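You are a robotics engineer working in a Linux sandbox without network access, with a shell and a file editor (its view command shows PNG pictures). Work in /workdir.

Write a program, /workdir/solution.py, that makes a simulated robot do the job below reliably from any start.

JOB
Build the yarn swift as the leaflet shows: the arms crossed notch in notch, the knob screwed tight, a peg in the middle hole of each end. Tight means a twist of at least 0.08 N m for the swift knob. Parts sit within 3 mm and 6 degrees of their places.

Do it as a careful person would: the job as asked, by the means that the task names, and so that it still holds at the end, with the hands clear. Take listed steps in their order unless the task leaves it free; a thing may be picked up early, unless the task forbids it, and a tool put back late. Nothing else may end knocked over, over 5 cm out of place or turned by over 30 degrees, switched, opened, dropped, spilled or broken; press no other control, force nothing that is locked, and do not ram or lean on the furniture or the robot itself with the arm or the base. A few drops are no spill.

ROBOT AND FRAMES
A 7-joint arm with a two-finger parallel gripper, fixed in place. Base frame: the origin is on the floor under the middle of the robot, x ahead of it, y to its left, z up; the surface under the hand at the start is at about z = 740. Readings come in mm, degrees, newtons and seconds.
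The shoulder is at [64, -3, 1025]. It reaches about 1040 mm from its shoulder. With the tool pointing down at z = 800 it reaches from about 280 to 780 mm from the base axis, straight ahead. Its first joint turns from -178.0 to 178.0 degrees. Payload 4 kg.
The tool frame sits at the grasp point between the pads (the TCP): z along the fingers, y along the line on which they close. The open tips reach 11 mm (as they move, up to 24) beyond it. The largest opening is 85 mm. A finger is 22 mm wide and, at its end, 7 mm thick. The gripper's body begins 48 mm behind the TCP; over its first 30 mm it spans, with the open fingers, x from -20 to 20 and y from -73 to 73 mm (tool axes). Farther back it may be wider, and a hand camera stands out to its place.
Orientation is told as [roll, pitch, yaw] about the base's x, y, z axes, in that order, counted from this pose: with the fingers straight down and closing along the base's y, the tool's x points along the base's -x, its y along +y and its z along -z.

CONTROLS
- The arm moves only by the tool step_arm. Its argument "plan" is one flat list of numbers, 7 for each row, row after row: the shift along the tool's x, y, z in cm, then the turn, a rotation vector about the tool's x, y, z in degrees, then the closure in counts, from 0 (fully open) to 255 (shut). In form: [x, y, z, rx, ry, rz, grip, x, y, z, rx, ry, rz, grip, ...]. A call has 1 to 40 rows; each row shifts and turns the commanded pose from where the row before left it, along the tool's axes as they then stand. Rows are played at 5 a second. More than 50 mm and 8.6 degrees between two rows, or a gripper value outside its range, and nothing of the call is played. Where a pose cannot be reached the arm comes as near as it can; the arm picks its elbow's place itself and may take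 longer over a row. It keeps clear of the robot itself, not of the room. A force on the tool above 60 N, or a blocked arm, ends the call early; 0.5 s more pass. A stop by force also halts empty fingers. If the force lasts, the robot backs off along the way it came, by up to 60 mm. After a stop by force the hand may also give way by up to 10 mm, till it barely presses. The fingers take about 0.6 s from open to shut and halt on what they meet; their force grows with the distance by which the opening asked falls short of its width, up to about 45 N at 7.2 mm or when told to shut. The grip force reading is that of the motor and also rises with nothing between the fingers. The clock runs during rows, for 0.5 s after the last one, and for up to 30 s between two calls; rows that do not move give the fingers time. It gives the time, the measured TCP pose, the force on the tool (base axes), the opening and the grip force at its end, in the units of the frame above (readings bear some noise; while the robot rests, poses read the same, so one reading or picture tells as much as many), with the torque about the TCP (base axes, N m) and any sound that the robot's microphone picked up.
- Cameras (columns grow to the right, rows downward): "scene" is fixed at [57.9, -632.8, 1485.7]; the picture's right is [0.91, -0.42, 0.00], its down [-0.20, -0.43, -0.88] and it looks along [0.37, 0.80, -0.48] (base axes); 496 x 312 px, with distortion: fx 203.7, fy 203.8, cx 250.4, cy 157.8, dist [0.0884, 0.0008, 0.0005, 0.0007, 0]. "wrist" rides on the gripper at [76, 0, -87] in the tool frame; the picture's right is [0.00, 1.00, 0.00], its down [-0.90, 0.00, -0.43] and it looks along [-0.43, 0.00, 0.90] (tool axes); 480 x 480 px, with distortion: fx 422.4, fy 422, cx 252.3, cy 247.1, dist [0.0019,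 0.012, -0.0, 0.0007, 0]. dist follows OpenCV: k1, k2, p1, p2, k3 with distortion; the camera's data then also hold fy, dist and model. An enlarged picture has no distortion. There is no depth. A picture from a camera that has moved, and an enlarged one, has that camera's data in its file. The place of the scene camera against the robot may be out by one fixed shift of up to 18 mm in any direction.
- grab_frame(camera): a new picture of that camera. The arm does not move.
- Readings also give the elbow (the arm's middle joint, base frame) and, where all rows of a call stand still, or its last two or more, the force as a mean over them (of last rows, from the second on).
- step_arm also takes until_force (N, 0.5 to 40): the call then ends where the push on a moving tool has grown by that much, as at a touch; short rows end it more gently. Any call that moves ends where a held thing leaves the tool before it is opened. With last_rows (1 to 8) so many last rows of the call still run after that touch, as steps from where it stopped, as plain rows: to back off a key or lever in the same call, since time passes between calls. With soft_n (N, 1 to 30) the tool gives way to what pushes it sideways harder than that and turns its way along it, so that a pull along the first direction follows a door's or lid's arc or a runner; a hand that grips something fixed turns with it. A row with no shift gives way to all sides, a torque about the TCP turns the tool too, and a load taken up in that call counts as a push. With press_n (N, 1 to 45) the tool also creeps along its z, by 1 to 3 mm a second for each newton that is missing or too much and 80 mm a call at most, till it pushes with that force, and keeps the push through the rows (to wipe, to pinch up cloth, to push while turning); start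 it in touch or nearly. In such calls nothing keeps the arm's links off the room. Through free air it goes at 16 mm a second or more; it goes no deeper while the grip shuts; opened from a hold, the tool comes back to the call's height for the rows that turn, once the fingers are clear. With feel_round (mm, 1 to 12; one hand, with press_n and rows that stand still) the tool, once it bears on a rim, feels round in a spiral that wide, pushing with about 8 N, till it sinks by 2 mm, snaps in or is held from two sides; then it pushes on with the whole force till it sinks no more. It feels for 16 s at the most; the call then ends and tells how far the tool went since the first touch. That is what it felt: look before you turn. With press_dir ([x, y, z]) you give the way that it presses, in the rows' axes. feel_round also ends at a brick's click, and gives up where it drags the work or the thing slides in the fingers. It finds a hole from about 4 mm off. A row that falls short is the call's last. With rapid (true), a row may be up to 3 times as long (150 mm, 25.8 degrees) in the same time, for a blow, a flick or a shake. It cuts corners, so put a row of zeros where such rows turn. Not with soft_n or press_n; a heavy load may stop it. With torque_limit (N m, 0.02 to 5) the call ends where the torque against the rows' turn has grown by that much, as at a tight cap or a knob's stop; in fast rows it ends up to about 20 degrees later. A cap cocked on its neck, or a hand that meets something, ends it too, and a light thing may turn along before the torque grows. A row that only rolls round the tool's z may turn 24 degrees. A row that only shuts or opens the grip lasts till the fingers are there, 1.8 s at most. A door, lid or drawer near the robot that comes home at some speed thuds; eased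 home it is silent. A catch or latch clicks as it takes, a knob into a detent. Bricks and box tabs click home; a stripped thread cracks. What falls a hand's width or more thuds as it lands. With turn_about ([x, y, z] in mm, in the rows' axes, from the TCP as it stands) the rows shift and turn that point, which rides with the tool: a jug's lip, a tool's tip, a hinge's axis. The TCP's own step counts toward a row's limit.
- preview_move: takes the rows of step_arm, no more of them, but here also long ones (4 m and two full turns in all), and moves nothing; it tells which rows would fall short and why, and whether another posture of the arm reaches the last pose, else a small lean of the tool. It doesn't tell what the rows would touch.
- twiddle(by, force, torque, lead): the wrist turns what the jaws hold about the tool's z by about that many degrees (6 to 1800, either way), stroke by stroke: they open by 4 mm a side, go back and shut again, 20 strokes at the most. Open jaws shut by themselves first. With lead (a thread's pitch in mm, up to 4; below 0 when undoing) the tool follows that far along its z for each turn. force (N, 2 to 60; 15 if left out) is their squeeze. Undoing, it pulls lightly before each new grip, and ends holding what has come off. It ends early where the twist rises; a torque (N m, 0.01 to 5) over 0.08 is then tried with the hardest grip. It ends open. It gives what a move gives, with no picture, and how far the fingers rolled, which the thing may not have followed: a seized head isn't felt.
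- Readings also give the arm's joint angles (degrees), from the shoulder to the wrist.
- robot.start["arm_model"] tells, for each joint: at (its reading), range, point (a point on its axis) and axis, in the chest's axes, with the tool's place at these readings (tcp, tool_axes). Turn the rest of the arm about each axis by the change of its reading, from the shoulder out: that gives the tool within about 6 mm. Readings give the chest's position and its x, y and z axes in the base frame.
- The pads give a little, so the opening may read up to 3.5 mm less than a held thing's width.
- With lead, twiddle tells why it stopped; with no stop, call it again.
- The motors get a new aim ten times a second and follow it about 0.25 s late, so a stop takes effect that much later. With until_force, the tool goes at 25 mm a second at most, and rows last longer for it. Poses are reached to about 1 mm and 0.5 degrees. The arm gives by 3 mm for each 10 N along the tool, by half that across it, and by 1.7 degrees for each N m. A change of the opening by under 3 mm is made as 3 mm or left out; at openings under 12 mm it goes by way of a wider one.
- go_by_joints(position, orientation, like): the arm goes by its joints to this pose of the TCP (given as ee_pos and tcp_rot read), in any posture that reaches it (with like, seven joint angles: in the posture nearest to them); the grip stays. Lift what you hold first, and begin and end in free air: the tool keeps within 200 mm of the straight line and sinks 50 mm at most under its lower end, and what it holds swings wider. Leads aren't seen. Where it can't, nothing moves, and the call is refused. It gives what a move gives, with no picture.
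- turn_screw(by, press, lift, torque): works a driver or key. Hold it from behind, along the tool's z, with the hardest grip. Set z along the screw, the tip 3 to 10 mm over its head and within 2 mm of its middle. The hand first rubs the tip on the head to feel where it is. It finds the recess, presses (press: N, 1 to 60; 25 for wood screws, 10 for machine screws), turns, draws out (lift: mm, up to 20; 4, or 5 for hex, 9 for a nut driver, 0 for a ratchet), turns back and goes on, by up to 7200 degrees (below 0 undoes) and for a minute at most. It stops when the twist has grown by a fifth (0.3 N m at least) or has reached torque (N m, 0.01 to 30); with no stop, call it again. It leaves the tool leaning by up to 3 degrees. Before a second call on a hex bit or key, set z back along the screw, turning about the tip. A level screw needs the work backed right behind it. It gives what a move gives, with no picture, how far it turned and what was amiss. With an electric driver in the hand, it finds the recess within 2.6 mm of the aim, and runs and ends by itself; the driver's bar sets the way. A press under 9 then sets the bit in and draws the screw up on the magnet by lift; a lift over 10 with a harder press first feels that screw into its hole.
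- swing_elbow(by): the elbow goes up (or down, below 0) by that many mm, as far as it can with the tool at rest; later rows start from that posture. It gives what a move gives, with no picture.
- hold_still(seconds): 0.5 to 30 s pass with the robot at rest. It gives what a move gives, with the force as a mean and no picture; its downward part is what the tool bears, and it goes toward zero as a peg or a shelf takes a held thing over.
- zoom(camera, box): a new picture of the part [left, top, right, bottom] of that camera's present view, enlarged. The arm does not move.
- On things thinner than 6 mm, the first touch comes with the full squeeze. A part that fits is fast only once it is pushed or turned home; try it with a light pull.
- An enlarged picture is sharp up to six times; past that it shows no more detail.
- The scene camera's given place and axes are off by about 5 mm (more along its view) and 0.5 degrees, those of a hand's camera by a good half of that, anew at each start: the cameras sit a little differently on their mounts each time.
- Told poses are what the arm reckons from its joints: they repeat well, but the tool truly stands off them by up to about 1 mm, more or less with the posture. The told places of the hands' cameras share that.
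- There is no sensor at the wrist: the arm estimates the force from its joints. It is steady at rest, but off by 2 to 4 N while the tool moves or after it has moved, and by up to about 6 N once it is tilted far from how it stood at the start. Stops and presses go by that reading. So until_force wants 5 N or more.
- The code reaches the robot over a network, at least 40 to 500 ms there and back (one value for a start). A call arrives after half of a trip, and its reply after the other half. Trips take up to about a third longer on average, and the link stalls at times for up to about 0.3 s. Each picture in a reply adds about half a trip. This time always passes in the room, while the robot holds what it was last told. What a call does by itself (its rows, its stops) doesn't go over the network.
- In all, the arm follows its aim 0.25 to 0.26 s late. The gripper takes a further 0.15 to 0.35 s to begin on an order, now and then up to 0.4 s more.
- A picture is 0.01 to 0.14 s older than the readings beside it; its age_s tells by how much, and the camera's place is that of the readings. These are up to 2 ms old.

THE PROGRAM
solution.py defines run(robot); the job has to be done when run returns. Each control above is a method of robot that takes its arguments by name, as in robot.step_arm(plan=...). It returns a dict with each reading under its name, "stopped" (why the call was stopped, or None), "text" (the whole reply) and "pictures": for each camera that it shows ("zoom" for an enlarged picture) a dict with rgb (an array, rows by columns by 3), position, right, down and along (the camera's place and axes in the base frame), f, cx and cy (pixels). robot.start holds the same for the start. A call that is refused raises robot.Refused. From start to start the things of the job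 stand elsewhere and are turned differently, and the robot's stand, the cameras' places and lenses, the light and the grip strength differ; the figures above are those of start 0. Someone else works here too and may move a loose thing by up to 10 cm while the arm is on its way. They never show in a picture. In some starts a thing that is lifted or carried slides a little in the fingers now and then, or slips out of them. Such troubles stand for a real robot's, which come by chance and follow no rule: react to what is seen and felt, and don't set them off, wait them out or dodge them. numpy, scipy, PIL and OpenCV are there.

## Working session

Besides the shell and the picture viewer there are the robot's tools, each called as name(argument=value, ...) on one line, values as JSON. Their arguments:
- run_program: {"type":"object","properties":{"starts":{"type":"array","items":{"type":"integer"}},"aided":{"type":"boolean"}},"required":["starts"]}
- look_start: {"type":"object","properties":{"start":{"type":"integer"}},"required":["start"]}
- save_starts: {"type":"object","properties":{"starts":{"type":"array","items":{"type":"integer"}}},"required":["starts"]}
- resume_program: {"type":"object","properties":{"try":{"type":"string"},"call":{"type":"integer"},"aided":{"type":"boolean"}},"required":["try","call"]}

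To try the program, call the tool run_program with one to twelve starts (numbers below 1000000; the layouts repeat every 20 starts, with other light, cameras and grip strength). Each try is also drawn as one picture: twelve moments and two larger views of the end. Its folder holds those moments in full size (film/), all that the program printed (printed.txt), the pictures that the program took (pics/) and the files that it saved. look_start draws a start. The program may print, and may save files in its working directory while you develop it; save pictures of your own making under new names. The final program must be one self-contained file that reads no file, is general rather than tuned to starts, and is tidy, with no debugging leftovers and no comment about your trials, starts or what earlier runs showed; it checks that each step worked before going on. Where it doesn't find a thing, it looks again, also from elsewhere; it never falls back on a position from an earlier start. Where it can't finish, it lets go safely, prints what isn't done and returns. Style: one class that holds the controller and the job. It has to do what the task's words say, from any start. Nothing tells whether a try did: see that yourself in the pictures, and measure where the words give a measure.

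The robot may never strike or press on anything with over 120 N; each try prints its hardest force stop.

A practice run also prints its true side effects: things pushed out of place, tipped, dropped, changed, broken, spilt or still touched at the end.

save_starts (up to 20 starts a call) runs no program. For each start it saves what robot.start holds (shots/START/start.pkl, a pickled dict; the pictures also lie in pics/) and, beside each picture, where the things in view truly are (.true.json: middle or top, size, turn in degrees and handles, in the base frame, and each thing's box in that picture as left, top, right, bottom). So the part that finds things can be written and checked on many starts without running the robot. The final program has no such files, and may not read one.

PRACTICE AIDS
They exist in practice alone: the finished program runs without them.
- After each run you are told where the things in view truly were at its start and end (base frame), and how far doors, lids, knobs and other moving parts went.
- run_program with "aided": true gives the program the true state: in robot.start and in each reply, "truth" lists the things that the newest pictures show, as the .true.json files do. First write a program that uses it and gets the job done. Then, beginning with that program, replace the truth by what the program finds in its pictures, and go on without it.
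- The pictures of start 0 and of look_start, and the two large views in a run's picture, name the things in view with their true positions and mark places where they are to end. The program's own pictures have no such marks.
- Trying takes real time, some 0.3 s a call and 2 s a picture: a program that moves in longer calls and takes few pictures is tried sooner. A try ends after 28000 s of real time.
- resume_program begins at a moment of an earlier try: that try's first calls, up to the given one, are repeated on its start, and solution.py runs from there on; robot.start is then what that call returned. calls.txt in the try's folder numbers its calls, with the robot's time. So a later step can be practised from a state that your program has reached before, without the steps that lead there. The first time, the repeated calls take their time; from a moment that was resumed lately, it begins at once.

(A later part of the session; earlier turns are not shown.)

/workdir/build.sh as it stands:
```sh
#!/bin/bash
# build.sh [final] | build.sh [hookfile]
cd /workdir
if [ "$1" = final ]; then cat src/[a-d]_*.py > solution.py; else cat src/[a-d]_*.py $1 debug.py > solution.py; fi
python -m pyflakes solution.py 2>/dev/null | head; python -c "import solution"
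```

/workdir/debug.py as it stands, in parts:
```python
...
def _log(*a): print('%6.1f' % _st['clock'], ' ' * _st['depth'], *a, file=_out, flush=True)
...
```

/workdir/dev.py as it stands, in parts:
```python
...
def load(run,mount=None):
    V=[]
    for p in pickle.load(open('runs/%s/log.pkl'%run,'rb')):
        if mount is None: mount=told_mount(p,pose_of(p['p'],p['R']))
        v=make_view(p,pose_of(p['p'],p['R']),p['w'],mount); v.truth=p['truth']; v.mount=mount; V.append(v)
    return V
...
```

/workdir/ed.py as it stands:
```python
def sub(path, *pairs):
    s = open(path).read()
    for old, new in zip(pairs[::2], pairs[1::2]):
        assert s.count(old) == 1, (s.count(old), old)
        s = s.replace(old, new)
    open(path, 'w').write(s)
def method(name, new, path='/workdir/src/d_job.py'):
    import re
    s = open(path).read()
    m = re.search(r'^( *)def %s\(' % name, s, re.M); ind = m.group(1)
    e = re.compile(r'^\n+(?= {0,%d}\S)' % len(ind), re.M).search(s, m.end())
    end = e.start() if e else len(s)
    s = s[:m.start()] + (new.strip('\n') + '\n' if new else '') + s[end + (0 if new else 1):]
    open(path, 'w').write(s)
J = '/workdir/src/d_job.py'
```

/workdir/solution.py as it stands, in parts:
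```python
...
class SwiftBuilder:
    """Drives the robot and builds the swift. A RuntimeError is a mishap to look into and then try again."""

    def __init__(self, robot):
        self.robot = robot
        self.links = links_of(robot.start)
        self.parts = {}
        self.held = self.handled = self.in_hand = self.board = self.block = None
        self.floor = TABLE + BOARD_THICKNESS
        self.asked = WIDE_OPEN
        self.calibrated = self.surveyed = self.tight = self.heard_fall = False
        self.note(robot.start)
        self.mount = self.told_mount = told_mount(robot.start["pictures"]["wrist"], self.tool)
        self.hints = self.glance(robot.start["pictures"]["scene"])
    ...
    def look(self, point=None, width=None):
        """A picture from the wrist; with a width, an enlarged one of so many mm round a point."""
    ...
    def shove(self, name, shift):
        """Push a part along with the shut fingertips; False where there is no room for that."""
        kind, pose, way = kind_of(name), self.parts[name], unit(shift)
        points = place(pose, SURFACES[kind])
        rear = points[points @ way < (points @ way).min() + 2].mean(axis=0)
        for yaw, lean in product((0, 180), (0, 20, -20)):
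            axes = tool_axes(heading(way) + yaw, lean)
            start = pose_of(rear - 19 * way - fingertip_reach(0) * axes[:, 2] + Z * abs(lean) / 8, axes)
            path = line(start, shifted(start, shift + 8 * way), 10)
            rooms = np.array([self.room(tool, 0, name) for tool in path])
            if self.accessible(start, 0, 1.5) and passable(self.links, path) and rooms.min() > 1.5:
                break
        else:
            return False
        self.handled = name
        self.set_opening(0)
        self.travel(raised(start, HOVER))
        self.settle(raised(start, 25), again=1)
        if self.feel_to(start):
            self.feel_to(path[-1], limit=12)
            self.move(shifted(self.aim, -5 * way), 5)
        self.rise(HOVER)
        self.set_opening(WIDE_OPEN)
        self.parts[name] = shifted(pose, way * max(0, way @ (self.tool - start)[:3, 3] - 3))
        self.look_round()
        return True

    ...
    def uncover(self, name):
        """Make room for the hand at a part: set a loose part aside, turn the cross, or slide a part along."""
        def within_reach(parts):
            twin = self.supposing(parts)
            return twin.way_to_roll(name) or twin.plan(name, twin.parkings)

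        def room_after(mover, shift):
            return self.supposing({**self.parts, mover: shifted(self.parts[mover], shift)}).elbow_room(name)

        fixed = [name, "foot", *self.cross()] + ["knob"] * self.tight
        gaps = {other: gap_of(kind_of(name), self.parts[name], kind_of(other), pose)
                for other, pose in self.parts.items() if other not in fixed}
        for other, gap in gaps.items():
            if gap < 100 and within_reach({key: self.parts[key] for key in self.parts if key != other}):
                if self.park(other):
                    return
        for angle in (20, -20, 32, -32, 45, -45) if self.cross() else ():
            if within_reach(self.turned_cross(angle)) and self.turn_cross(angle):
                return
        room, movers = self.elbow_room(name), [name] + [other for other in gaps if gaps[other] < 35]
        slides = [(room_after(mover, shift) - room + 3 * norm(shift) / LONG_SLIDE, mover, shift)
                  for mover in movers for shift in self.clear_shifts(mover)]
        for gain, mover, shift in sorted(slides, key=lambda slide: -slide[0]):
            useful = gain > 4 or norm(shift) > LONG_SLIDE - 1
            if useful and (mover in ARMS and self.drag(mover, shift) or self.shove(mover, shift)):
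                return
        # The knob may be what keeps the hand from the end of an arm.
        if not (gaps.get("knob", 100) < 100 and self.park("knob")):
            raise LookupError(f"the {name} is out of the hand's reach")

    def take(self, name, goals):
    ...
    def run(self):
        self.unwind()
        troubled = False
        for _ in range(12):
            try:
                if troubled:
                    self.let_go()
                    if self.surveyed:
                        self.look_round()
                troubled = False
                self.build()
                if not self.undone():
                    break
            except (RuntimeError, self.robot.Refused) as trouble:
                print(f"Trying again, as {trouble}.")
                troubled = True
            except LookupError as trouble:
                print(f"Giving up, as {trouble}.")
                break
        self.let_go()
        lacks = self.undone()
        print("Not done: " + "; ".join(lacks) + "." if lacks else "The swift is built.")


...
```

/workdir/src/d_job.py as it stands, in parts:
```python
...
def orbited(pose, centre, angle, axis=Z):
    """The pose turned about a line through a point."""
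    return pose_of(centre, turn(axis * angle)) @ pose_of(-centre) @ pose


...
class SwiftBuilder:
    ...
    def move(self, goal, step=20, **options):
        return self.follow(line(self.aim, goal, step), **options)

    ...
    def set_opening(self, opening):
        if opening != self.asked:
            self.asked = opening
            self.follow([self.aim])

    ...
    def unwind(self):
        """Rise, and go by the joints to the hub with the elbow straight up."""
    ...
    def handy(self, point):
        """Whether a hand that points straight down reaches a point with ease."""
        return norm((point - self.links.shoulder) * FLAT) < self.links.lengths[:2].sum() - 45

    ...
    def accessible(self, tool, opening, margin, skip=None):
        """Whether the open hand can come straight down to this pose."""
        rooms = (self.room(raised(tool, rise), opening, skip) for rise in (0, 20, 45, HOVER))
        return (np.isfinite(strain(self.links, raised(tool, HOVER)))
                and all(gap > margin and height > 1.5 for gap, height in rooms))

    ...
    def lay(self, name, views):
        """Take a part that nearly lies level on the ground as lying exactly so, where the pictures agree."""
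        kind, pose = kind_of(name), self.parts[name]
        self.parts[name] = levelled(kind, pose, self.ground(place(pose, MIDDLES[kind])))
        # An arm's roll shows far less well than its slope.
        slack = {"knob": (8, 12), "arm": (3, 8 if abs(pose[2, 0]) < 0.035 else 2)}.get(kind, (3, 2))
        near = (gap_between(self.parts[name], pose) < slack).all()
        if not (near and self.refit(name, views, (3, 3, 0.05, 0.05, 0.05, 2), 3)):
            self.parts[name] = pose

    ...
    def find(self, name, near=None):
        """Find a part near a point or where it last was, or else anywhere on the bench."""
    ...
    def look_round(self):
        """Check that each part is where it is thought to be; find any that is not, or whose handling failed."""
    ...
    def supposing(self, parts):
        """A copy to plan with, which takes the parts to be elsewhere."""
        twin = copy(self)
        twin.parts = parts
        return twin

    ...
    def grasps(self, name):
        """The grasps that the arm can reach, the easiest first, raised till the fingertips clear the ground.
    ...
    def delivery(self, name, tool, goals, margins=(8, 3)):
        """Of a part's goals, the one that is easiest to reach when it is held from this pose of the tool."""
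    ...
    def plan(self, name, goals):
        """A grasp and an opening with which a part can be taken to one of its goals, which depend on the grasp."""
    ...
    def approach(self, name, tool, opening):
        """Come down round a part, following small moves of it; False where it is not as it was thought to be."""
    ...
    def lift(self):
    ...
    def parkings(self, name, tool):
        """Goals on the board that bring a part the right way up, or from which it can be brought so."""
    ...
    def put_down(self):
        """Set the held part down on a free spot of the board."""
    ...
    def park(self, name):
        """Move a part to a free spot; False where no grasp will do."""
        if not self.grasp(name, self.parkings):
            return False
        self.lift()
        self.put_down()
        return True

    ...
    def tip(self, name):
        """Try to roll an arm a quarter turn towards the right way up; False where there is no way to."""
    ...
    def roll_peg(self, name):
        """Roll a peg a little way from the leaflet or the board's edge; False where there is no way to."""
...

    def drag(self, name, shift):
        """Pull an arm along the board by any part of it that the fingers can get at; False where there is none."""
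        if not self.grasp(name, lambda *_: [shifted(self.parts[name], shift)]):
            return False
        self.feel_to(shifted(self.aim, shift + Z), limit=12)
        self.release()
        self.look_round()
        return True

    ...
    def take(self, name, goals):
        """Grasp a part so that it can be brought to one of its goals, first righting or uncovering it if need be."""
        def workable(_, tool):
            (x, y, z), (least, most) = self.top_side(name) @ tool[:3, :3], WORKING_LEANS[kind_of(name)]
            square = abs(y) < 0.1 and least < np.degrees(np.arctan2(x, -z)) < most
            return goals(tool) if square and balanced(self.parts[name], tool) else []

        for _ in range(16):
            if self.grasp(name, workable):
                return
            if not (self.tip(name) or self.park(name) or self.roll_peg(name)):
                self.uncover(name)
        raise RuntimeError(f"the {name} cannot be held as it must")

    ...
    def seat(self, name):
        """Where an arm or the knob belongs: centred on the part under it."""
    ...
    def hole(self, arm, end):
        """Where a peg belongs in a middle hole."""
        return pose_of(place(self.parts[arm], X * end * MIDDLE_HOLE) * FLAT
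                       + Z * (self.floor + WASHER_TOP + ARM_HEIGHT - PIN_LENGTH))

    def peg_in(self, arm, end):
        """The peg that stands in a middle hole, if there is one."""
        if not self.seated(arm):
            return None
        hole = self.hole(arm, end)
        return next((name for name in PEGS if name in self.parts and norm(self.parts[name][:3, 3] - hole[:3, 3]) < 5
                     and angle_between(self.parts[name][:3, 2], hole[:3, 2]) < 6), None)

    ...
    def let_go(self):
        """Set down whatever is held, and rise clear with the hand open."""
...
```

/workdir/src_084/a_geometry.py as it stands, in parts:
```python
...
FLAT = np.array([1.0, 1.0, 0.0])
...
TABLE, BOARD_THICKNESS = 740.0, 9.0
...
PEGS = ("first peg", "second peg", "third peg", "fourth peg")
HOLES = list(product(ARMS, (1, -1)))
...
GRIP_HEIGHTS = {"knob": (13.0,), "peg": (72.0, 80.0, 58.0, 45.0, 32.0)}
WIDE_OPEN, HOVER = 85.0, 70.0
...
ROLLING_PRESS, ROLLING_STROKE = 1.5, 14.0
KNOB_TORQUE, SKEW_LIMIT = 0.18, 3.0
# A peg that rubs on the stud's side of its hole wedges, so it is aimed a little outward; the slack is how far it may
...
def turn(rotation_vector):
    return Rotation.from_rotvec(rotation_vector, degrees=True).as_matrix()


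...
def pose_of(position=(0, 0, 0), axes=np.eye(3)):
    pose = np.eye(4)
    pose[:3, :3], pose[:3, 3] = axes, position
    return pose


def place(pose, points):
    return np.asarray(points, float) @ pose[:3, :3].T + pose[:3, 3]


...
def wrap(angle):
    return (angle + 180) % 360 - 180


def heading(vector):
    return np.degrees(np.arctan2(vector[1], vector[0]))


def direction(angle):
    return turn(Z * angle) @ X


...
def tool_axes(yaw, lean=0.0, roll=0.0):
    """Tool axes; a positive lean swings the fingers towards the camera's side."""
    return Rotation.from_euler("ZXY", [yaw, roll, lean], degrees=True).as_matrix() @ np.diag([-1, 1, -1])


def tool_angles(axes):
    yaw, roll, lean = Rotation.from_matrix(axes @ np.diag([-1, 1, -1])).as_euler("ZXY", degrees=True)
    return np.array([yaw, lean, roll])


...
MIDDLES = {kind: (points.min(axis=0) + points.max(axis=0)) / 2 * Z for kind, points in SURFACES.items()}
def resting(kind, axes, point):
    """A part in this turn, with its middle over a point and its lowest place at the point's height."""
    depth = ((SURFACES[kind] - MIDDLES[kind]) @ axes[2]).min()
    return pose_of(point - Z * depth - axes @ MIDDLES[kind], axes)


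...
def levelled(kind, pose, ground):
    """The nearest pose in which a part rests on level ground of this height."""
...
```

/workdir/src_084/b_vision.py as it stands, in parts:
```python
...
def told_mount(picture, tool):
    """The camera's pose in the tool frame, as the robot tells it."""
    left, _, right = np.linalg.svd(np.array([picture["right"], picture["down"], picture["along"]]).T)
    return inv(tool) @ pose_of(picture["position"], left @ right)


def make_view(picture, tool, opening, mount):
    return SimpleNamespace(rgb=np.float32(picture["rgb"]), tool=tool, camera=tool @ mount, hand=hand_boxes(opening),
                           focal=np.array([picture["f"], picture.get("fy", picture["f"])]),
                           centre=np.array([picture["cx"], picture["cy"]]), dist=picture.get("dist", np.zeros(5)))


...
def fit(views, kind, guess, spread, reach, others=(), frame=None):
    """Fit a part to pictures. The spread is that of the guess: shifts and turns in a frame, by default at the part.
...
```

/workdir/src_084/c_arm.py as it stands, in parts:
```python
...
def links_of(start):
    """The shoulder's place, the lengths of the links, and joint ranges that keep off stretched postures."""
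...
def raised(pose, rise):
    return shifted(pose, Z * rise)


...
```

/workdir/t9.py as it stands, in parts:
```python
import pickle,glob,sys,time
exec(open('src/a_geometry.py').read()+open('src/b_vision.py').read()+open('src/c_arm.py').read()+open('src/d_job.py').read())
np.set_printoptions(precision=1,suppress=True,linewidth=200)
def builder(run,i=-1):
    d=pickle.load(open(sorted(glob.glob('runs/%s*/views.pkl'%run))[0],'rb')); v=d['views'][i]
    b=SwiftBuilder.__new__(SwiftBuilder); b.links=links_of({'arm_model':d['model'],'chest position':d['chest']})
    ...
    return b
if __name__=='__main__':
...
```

View /workdir/v/t1.png

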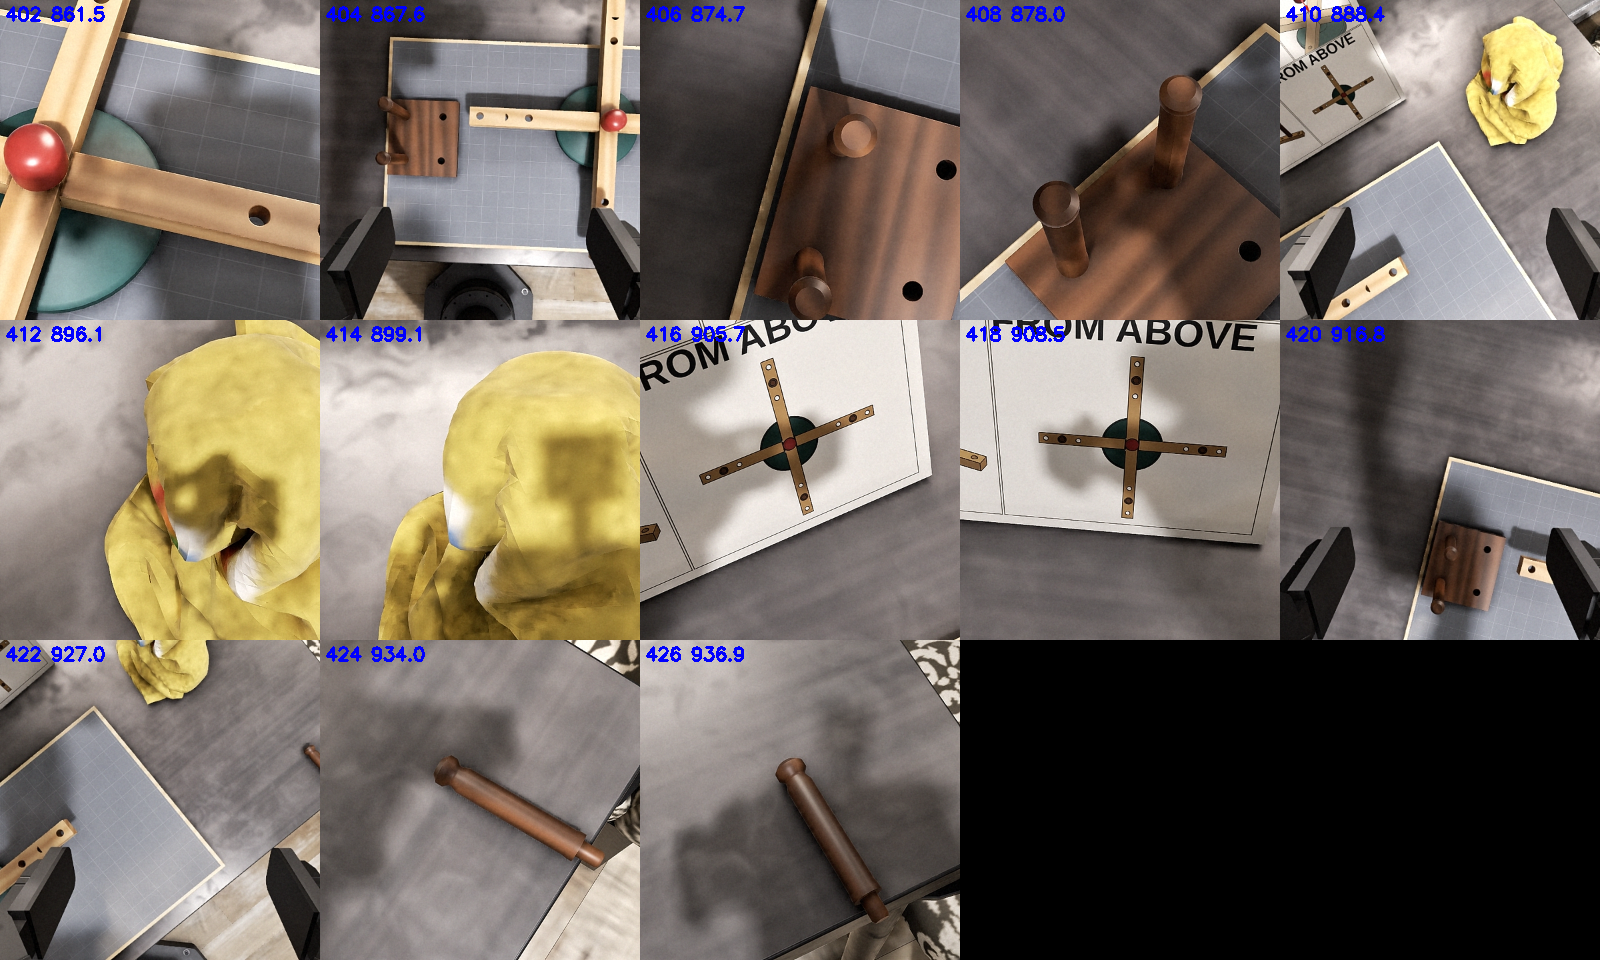

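```bash
cd /workdir; cp -r src src_088; cat > /tmp/e.py <<'EOF'
from ed import *
sub('/workdir/src/a_geometry.py',
'''KNOB_TORQUE, SKEW_LIMIT''',
'''# A far peg may lie this much askew between the fingers, which come down on it this far open.
SLEWS, SLEW_OPENING = (20, -20, 35, -35, 50, -50), 60.0
KNOB_TORQUE, SKEW_LIMIT''')
sub(J,
'''    def drag(self, name, shift):
''',
'''    def way_to_slew(self, name):
        """A grasp askew on a far, lying peg, and the pose to which the fingers turn it; None where there is none."""
        pose = self.parts[name]
        if name not in PEGS or abs(pose[2, 2]) > 0.2 or self.handy(place(pose, MIDDLES["peg"])):
            return None
        for angle, height in product(SLEWS, GRIP_HEIGHTS["peg"]):
            pivot = place(pose, Z * height)
            twin = self.supposing({**self.parts, name: orbited(pose, pivot, angle)})
            for tool in twin.grasps(name):
                if (abs((pivot - tool[:3, 3]) @ tool[:3, 0]) < 7 and self.accessible(tool, SLEW_OPENING, 3)
                        and twin.delivery(name, tool, twin.parkings(name, tool)) is not None):
                    return tool, twin.parts[name]
        return None

    def slew_peg(self, name):
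        """Bring in a peg that the hand reaches only askew; False where it does not reach it even so."""
        way = self.way_to_slew(name)
        if way is None:
            return False
        tool, slewed = way
        if self.approach(name, tool, SLEW_OPENING):
            self.held, self.in_hand = name, inv(tool) @ slewed
            self.set_opening(0)
            self.lift()
            self.put_down()
        else:
            self.move(raised(tool, HOVER))
            self.find(name)
        return True

    def drag(self, name, shift):
''',
'''            if not (self.tip(name) or self.park(name) or self.roll_peg(name)):
''',
'''            if not (self.tip(name) or self.park(name) or self.roll_peg(name) or self.slew_peg(name)):
''')
EOF
PYTHONPATH=. python /tmp/e.py
cat > t35.py <<'EOF'
from t9 import *
b=builder('073_start5'); n='first peg'; sh=b.links.shoulder; print(sh,b.links.lengths,place(inv(b.board),sh))
half=int(sys.argv[1])
for r in (760,800,843,880,920)[half::2]:
    row=''; t0=time.time()
    for phi in range(0,360,20):
        mid=sh*FLAT+r*direction(-12)+Z*TABLE
        b.parts[n]=resting('peg',turn(Z*(phi-12))@turn(Y*90),mid)
        if b.plan(n,b.parkings): row+='  . '; continue
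        w=b.way_to_slew(n)
        row+='  X ' if w is None else '%3d '%round(wrap(heading(w[1][:3,2])-heading(b.parts[n][:3,2])))
    print(r,row,'%.0fs'%(time.time()-t0),flush=True)
EOF
(timeout 400 python t35.py 0 > /tmp/a0 2>&1 &) ; timeout 400 python t35.py 1 > /tmp/a1 2>&1; sleep 20; cat /tmp/a0 /tmp/a1
```

```text
[  60.     0.1 1024.8] [420.8 314.5 309.5] [ -97.4 -646.5  276.5]
760   .   .   .   .   .   .   .   .   .   .   .   .   .   .   .   .   .   .  5s
843   .   .   .   . -20  20   .   .   .   .   .   .   . -20  20   .   .   .  6s
920   .   .   . -20 -50  50  20   .   .   .   .   . -20 -50  50  20   .   .  16s
[  60.     0.1 1024.8] [420.8 314.5 309.5] [ -97.4 -646.5  276.5]
800   .   .   .   .   .   .   .   .   .   .   .   .   .   .   .   .   .   .  8s
880   .   .   . -20 -35  35   .   .   .   .   .   .   . -35  35  20   .   .  11s
```

save_starts(starts=[436])

```text
shots/436: start.pkl, pics/000_scene.true.json, pics/000_wrist.true.json
```

```bash
cd /workdir; cat > t36.py <<'EOF'
from t9 import *
import json
st=pickle.load(open('shots/436/start.pkl','rb'))
b=builder('073_start5'); b.links=links_of(st); sh=b.links.shoulder; print(sh,b.links.lengths)
move=pose_of(np.r_[622,353,0]-b.board[:3,3]*FLAT); b.board=move@b.board; b.parts={k:move@p for k,p in b.parts.items()}
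n=b.peg_in('lower arm',1) if b.parts[b.peg_in('lower arm',1)][0,3]>650 else b.peg_in('lower arm',-1)
def pic(f):
    p=json.load(open('runs/088_start436/pics/%s.json'%f)); p['rgb']=cv2.imread('runs/088_start436/pics/%s.png'%f)[:,:,::-1]; return p
tm=told_mount(st['pictures']['wrist'],pose_of(st['ee_pos'],Rotation.from_euler("xyz",st["tcp_rot"],degrees=True).as_matrix()@tool_axes(0)))
V=[make_view(p,told_mount(p,np.eye(4))@inv(tm),85,tm) for p in map(pic,('468_zoom','470_zoom'))]
fs=[fit(V,'peg',resting('peg',turn(Z*a)@turn(Y*90),np.r_[888,-183,740]),(8,8,5,8,8,8),10) for a in range(0,360,20)]
f=max(fs,key=lambda f:f.score); print(f.score,place(f.pose,Z*52),f.pose[:3,2]*57.3,heading(f.pose[:3,2]))
for pose in (f.pose,levelled('peg',f.pose,740)):
    b.parts[n]=pose; t0=time.time()
    G=b.grasps(n); print('grasps',len(G),[tool_angles(g[:3,:3]).round() for g in G[:4]],[bool(b.accessible(g,38,3)) for g in G[:8]],[len(b.parkings(n,g)) for g in G[:4]])
    print('plan',b.plan(n,b.parkings) is not None)
    w=b.way_to_slew(n); print('slew',w and (tool_angles(w[0][:3,:3]),heading(w[1][:3,2])),time.time()-t0)
EOF
python t36.py
```

```text
[  60.     0.  1024.7] [420.7 314.5 309.5]Traceback (most recent call last):
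  File "/workdir/t36.py", line 6, in <module>
    n=b.peg_in('lower arm',1) if b.parts[b.peg_in('lower arm',1)][0,3]>650 else b.peg_in('lower arm',-1)
                                 ~~~~~~~^^^^^^^^^^^^^^^^^^^^^^^^^
KeyError: None
```

```bash
cd /workdir; python - <<'EOF'
s=open('t36.py').read()
s=s.replace("n=b.peg_in('lower arm',1) if b.parts[b.peg_in('lower arm',1)][0,3]>650 else b.peg_in('lower arm',-1)",
"""b.parts['lower arm']=b.seat('lower arm'); b.parts['upper arm']=b.seat('upper arm'); b.parts['knob']=b.seat('knob'); b.tight=True
hs=sorted((b.hole(*h) for h in HOLES),key=lambda p:p[0,3]-p[1,3]); b.parts.update(zip(PEGS[1:],hs)); n=PEGS[0]""")
open('t36.py','w').write(s)
EOF
python t36.py
```

```text
[  60.     0.  1024.7] [420.7 314.5 309.5]
0.8163451482596036 [ 888.7 -183.   748.9] [38.8 42.1 -2.5] 47.3659785764987
grasps 23 [array([ 48., -40.,  -9.]), array([-132.,   50.,    9.]), array([ 48., -28., -16.]), array([ 48., -40., -16.])] [False, True, False, False, False, False, False, False] [68, 68, 68, 68]
plan True
slew (array([ 27.4, -40. ,   0. ]), np.float64(27.365978576498694)) 1.6780319213867188
grasps 23 [array([ 47., -40.,  -9.]), array([-133.,   50.,    9.]), array([ 47., -28., -16.]), array([ 47., -40., -16.])] [True, True, False, False, False, False, False, False] [68, 68, 68, 68]
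plan True
slew (array([ 27.4, -40. ,   0. ]), np.float64(27.365978584979942)) 1.057793140411377
```

```bash
cd /workdir; cat > /tmp/e.py <<'EOF'
from ed import *
sub(J,
'''        slack = {"knob": (8, 12), "arm": (3, 8 if abs(pose[2, 0]) < 0.035 else 2)}.get(kind, (3, 2))
''',
'''        slack = {"knob": (8, 12), "arm": (3, 8 if abs(pose[2, 0]) < 0.035 else 2)}.get(kind, (3, 4))
''')
EOF
PYTHONPATH=. python /tmp/e.py; cat mkstate.py; cat h_survey.py; ./build.sh h_survey.py
```

```text
import sys,pickle,glob,base64
d=pickle.load(open(sorted(glob.glob('runs/%s*/views.pkl'%sys.argv[1]))[0],'rb')); v=d['views'][int(sys.argv[2])]
S={k:v[k] for k in 'parts held in_hand mount floor board block tight home'.split() if k in v}; S.update(model=d['model'],chest=d['chest'])
open('state.py','w').write('STATE = %r\n'%base64.b64encode(pickle.dumps(S)))
print(v['clock']); [print(l.strip()) for l in open(sorted(glob.glob('runs/%s*/calls.txt'%sys.argv[1]))[0]) if abs(float(l.split()[1])-v['clock'])<4]
LIMIT = 600
def HOOK(b):
    b.unwind(); b.survey()
    for n, p in b.parts.items(): _log('PART', n, _part(p), _truth(n, p))
    return True
```

run_program(starts=[436], aided=true)

```text
start 436: the program ran to its end; ended at 86 s after 34 calls; force stops 0; side effects: none; picture: runs/090_start436/film.png
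truly, at the start (base frame, mm): swift arm middle [501.0, 233.0, 758.0], turned -45.0 degrees; swift arm middle [542.0, 273.0, 758.0], turned -45.0 degrees; swift peg middle [402.0, 480.0, 802.0], turned -45.0 degrees; swift peg middle [360.0, 523.0, 802.0], turned -45.0 degrees; swift peg middle [452.0, 530.0, 802.0], turned -45.0 degrees; swift peg middle [409.0, 572.0, 802.0], turned -45.0 degrees; swift knob middle [817.0, 215.0, 762.0], turned 144.0 degrees; yarn swift project board middle [597.0, 328.0, 752.0], turned -45.0 degrees; swift foot middle [621.0, 353.0, 785.0], turned -45.0 degrees
truly, at the end (base frame, mm): swift arm middle [501.0, 233.0, 758.0], turned -45.0 degrees; swift arm middle [542.0, 273.0, 758.0], turned -45.0 degrees; swift peg middle [360.0, 523.0, 802.0], turned -45.0 degrees; swift peg middle [452.0, 530.0, 802.0], turned -45.0 degrees; swift peg middle [409.0, 572.0, 802.0], turned -45.0 degrees; swift knob middle [817.0, 215.0, 762.0], turned 144.0 degrees; swift foot middle [621.0, 353.0, 785.0], turned -45.0 degrees; yarn swift project board middle [597.0, 328.0, 752.0], turned -45.0 degrees; yellow rainbow t-shirt middle [1091.0, 103.0, 773.0], its own corners (two of the hem, then the upper outer ends) [[1047.0, 54.0, 741.0], [1088.0, 93.0, 741.0], [1180.0, 53.0, 741.0], [995.0, 117.0, 746.0]], the middle of its top edge [1154.0, 157.0, 742.0], 20% lying open; yarn swift leaflet middle [937.0, 495.0, 873.0], turned -44.0 degrees
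```

```bash
cd /workdir; grep -E "PART|mount" runs/090_start436/log.txt | cut -c1-170; python mkstate.py 090_start436 -1 >/dev/null; cat state.py > h_far.py; cat >> h_far.py <<'EOF'
LIMIT = 1700
MORE = ['slew_peg', 'way_to_slew']
def HOOK(b):
    b.told_mount = b.mount
    b.parts['lower arm'] = b.seat('lower arm'); b.parts['upper arm'] = b.seat('upper arm'); b.parts['knob'] = b.seat('knob'); b.tight = True
    hs = sorted((b.hole(*h) for h in HOLES), key=lambda p: p[0, 3] - p[1, 3]); b.parts.update(zip(PEGS[1:], hs)); n = PEGS[0]
    b.parts[n] = resting('peg', turn(Z * 47) @ turn(Y * 90), np.r_[888, -183, 740])
    b.set_opening(WIDE_OPEN); b.unwind(); b.find(n); _log('PLAN', b.plan(n, b.parkings) is not None)
    try: b.slew_peg(n)
    except RuntimeError as e: _log('trouble', e); b.let_go()
    b.look_round()
EOF
./build.sh h_far.py; sed -n 533,538p runs/088_start436/calls.txt
```

```text
  51.3     mount [ 76.12  -0.49 -88.93] 748.7148779909744
  85.7  PART foot [621.88 352.73 748.71] ax [ 0.  -0.  57.3] h 0.0 err [ 0.9 -0.3 -0.3] tilt 0 yaw -45.0
  85.7  PART lower arm [501.27 233.06 757.72] ax [-0.   0.  57.3] h 134.8 err [ 0.3  0.1 -0.3] tilt 0 yaw -45.0
  85.7  PART upper arm [541.69 273.17 757.71] ax [  0.   -0.  -57.3] h 134.8 err [-0.3  0.2 -0.3] tilt 180 yaw -45.0
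  85.7  PART first peg [359.88 522.92 749.69] ax [ 0.   -0.01 57.3 ] h 0.0 err [-0.1 -0.1 -0.3] tilt 0 yaw -45.0
  85.7  PART second peg [402.24 480.26 749.64] ax [-0.01  0.   57.3 ] h 0.0 err [ 0.2  0.3 -0.4] tilt 0 yaw -45.0
  85.7  PART third peg [451.89 529.56 749.69] ax [-0.01  0.01 57.3 ] h 0.0 err [-0.1 -0.4 -0.3] tilt 0 yaw -45.0
  85.7  PART fourth peg [409.78 572.16 749.71] ax [-0.04  0.01 57.3 ] h 0.0 err [ 0.7  0.2 -0.3] tilt 0 yaw -45.0
  85.7  PART knob [816.84 213.97 748.72] ax [-0.   0.  57.3] h -0.0 err [-0.2 -1.  -0.3] tilt 0 yaw 144.0
533 1043.7 s step_arm
534 1043.8 s grab_frame
535 1061.9 s step_arm
536 1063.3 s step_arm
537 1065.4 s go_by_joints
538 1066.8 s step_arm
```

resume_program(try="088_start436", call=534, aided=true)

```text
start 436: the program ran to its end; ended at 1333 s after 175 calls; force stops 0; side effects: none; picture: runs/091_start436/film.png
truly, at the start (base frame, mm): swift arm middle [501.0, 233.0, 758.0], turned -45.0 degrees; swift arm middle [542.0, 273.0, 758.0], turned -45.0 degrees; swift peg middle [402.0, 480.0, 802.0], turned -45.0 degrees; swift peg middle [360.0, 523.0, 802.0], turned -45.0 degrees; swift peg middle [452.0, 530.0, 802.0], turned -45.0 degrees; swift peg middle [409.0, 572.0, 802.0], turned -45.0 degrees; swift knob middle [817.0, 215.0, 762.0], turned 144.0 degrees; yarn swift project board middle [597.0, 328.0, 752.0], turned -45.0 degrees; swift foot middle [621.0, 353.0, 785.0], turned -45.0 degrees
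truly, at the end (base frame, mm): swift arm middle [622.0, 353.0, 798.0], turned -45.0 degrees; swift arm middle [622.0, 353.0, 798.0], turned 44.0 degrees; swift peg middle [515.0, 249.0, 845.0], turned -172.0 degrees; swift peg middle [516.0, 460.0, 845.0], turned -60.0 degrees; swift peg middle [727.0, 246.0, 845.0], turned -99.0 degrees; swift peg middle [730.0, 458.0, 845.0], turned -61.0 degrees; swift knob middle [622.0, 353.0, 822.0], turned -156.0 degrees; yarn swift project board middle [597.0, 328.0, 752.0], turned -45.0 degrees; swift foot middle [622.0, 353.0, 785.0], turned -45.0 degrees
The swift is built.
```

```bash
cd /workdir; grep -v -E "rough|settle|= None|PEG rel|sight_hole|LOOK" runs/091_start436/log.txt | cut -c1-175 | head -60
```

```text
1045.9  unwind
1049.4  find first peg
1054.6   confirm first peg .
1065.7    refit first peg . . 3
1065.7      = True sc 0.87 n 291 [ 852.96 -221.98  748.83] ax [38.47 42.47 -0.02] h -163.8 err [-0.1 -0.4  0.8] tilt 90 yaw 138.0
1065.7     = True sc 0.87 n 291 [ 852.96 -221.98  748.83] ax [38.47 42.47 -0.02] h -163.8 err [-0.1 -0.4  0.8] tilt 90 yaw 138.0
1065.7  plan first peg .
1065.7    = .
1065.7  PLAN True
1065.7  slew_peg first peg
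1065.7   way_to_slew first peg
1065.7     = .
1082.5   refit first peg . . 4 .
1082.5     = True sc 0.91 n 101 [ 851.74 -221.98  748.69] ax [38.36 42.56 -0.11] h -138.5 err [-1.4 -0.4  0.6] tilt 90 yaw 138.0
1082.5   feel_to <887.6 -175.0 773.6|28.0 -39.9 -0.0>
1086.2     = True [ 0.09  0.74  0.19  0.12 -0.15  0.03] F [2.8, -0.6, 2.2]
1086.2   refit first peg . . 4 .
1086.2     = True sc 0.89 n 151 [ 852.58 -221.64  748.43] ax [38.43 42.5  -0.27] h -134.8 err [-0.5 -0.1  0.2] tilt 90 yaw 138.0
1089.7   lift
1089.7    feel_to <888.7 -174.7 792.2|27.8 -39.7 -0.1>
1091.7      = True [ 0.04 -0.03  0.65  0.    0.11 -0.05] F [2.6, 1.1, 0.0]
1091.7    check_hold .
1091.7      in hand [ 57.67   1.3  -23.08] [-43.98  -1.02  36.72] sc 0.77 w 16.1 err [ 0.2  0.3 -0.3] tilt 90 yaw 117.0
1091.7   put_down
1099.5    check_hold .
1099.5      in hand [ 57.67   1.19 -23.43] [-43.88  -0.96  36.83] sc 0.75 w 16.1 err [-0.2 -0.2 -0.4] tilt 90 yaw 178.0
1099.5    feel_to <678.3 204.1 780.0|88.8 -40.0 0.2> 3 6
1102.8      = True [ 0.44  0.28  0.11 -0.11 -0.07 -0.23] F [0.5, 1.2, 3.8]
1105.2    release 30
1112.2      = .
1112.2    refit first peg . . 4
1112.2      = True sc 0.94 n 147 [677.61 144.64 757.86] ax [ 1.14 57.29 -0.57] h -121.9 err [-0.4 -0.4  0.3] tilt 90 yaw 179.0
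1112.2    find first peg
1118.9     confirm first peg .
1129.2      refit first peg . . 3
1129.2        = True sc 0.86 n 291 [678.16 144.87 757.56] ax [ 1.29 57.29 -0.01] h -178.6 err [ 0.3 -0.1  0.5] tilt 90 yaw 179.0
1129.2       = True sc 0.86 n 291 [678.16 144.87 757.56] ax [ 1.29 57.29 -0.01] h -178.6 err [ 0.3 -0.1  0.5] tilt 90 yaw 179.0
1129.2    = True
1129.2  look_round
1142.0   refit foot . . 5
1142.0     = True sc 0.91 n 31 [621.65 352.67 748.71] ax [ 0.  -0.  57.3] h 0.0 err [-0.3 -0.3 -0.3] tilt 0 yaw -45.0
1142.0   find first peg
1147.5    confirm first peg .
1158.0     refit first peg . . 3
1158.0       = True sc 0.88 n 291 [677.87 144.81 757.56] ax [ 1.29 57.29 -0.02] h -177.8 err [ 0.  -0.2  0.5] tilt 90 yaw 179.0
1158.0      = True sc 0.88 n 291 [677.87 144.81 757.56] ax [ 1.29 57.29 -0.02] h -177.8 err [ 0.  -0.2  0.5] tilt 90 yaw 179.0
1158.0  unwind
1164.9  fit_peg lower arm 1
1164.9   take first peg .
1164.9    grasp first peg .
1164.9     plan first peg .
1164.9      = False
1164.9    tip first peg
1164.9      = False
1164.9    park first peg
1164.9     grasp first peg .
1164.9      plan first peg .
1164.9        = .
1185.3      refit first peg . . 4 .
1185.3        = True sc 0.93 n 161 [677.93 145.42 757.55] ax [ 1.23 57.29 -0.01] h -177.9 err [0.  0.4 0.5] tilt 90 yaw 179.0
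```

```bash
cd /workdir; cat > /tmp/e.py <<'EOF'
from ed import *
sub(J,
'''        troubled = False
        for _ in range(12):
''',
'''        troubled, dead_ends = False, 0
        for _ in range(12):
''',
'''            except (RuntimeError, self.robot.Refused) as trouble:
                print(f"Trying again, as {trouble}.")
                troubled = True
            except LookupError as trouble:
                print(f"Giving up, as {trouble}.")
                break
''',
'''            except (RuntimeError, LookupError, self.robot.Refused) as trouble:
                dead_ends += isinstance(trouble, LookupError)
                if dead_ends > 1:
                    print(f"Giving up, as {trouble}.")
                    break
                print(f"Trying again, as {trouble}.")
                troubled = True
''',
'''            raise LookupError(f"the {name} is out of the hand's reach")
''',
'''            self.handled = name
            raise LookupError(f"the {name} is out of the hand's reach")
''',
'''    """Drives the robot and builds the swift. A RuntimeError is a mishap to look into and then try again."""
''',
'''    """Drives the robot and builds the swift.

    A RuntimeError is a mishap, to look into and then try again. A LookupError is a dead end, worth one more look.
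    """
''')
EOF
PYTHONPATH=. python /tmp/e.py; awk 'length>120{print FILENAME": "FNR}' src/*.py; ./build.sh final; md5sum solution.py; cp solution.py final_092.py; diff final_088.py solution.py
```

```text
937f5f29a14f96f98d8c663f73fe5aa4  solution.py
64a65,66
> # A far peg may lie this much askew between the fingers, which come down on it this far open.
> SLEWS, SLEW_OPENING = (20, -20, 35, -35, 50, -50), 60.0
802c804,807
<     """Drives the robot and builds the swift. A RuntimeError is a mishap to look into and then try again."""
---
>     """Drives the robot and builds the swift.
> 
>     A RuntimeError is a mishap, to look into and then try again. A LookupError is a dead end, worth one more look.
>     """
1127c1132
<         slack = {"knob": (8, 12), "arm": (3, 8 if abs(pose[2, 0]) < 0.035 else 2)}.get(kind, (3, 2))
---
>         slack = {"knob": (8, 12), "arm": (3, 8 if abs(pose[2, 0]) < 0.035 else 2)}.get(kind, (3, 4))
1581a1587,1616
>     def way_to_slew(self, name):
>         """A grasp askew on a far, lying peg, and the pose to which the fingers turn it; None where there is none."""
>         pose = self.parts[name]
>         if name not in PEGS or abs(pose[2, 2]) > 0.2 or self.handy(place(pose, MIDDLES["peg"])):
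>             return None
>         for angle, height in product(SLEWS, GRIP_HEIGHTS["peg"]):
>             pivot = place(pose, Z * height)
>             twin = self.supposing({**self.parts, name: orbited(pose, pivot, angle)})
>             for tool in twin.grasps(name):
>                 if (abs((pivot - tool[:3, 3]) @ tool[:3, 0]) < 7 and self.accessible(tool, SLEW_OPENING, 3)
>                         and twin.delivery(name, tool, twin.parkings(name, tool)) is not None):
>                     return tool, twin.parts[name]
>         return None
> 
>     def slew_peg(self, name):
>         """Bring in a peg that the hand reaches only askew; False where it does not reach it even so."""
>         way = self.way_to_slew(name)
>         if way is None:
>             return False
>         tool, slewed = way
>         if self.approach(name, tool, SLEW_OPENING):
>             self.held, self.in_hand = name, inv(tool) @ slewed
>             self.set_opening(0)
>             self.lift()
>             self.put_down()
>         else:
>             self.move(raised(tool, HOVER))
>             self.find(name)
>         return True
> 
1665a1701
>             self.handled = name
1678c1714
<             if not (self.tip(name) or self.park(name) or self.roll_peg(name)):
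---
>             if not (self.tip(name) or self.park(name) or self.roll_peg(name) or self.slew_peg(name)):
2038c2074
<         troubled = False
---
>         troubled, dead_ends = False, 0
2049c2085,2089
<             except (RuntimeError, self.robot.Refused) as trouble:
---
>             except (RuntimeError, LookupError, self.robot.Refused) as trouble:
>                 dead_ends += isinstance(trouble, LookupError)
>                 if dead_ends > 1:
>                     print(f"Giving up, as {trouble}.")
>                     break
2052,2054d2091
<             except LookupError as trouble:
<                 print(f"Giving up, as {trouble}.")
<                 break
```

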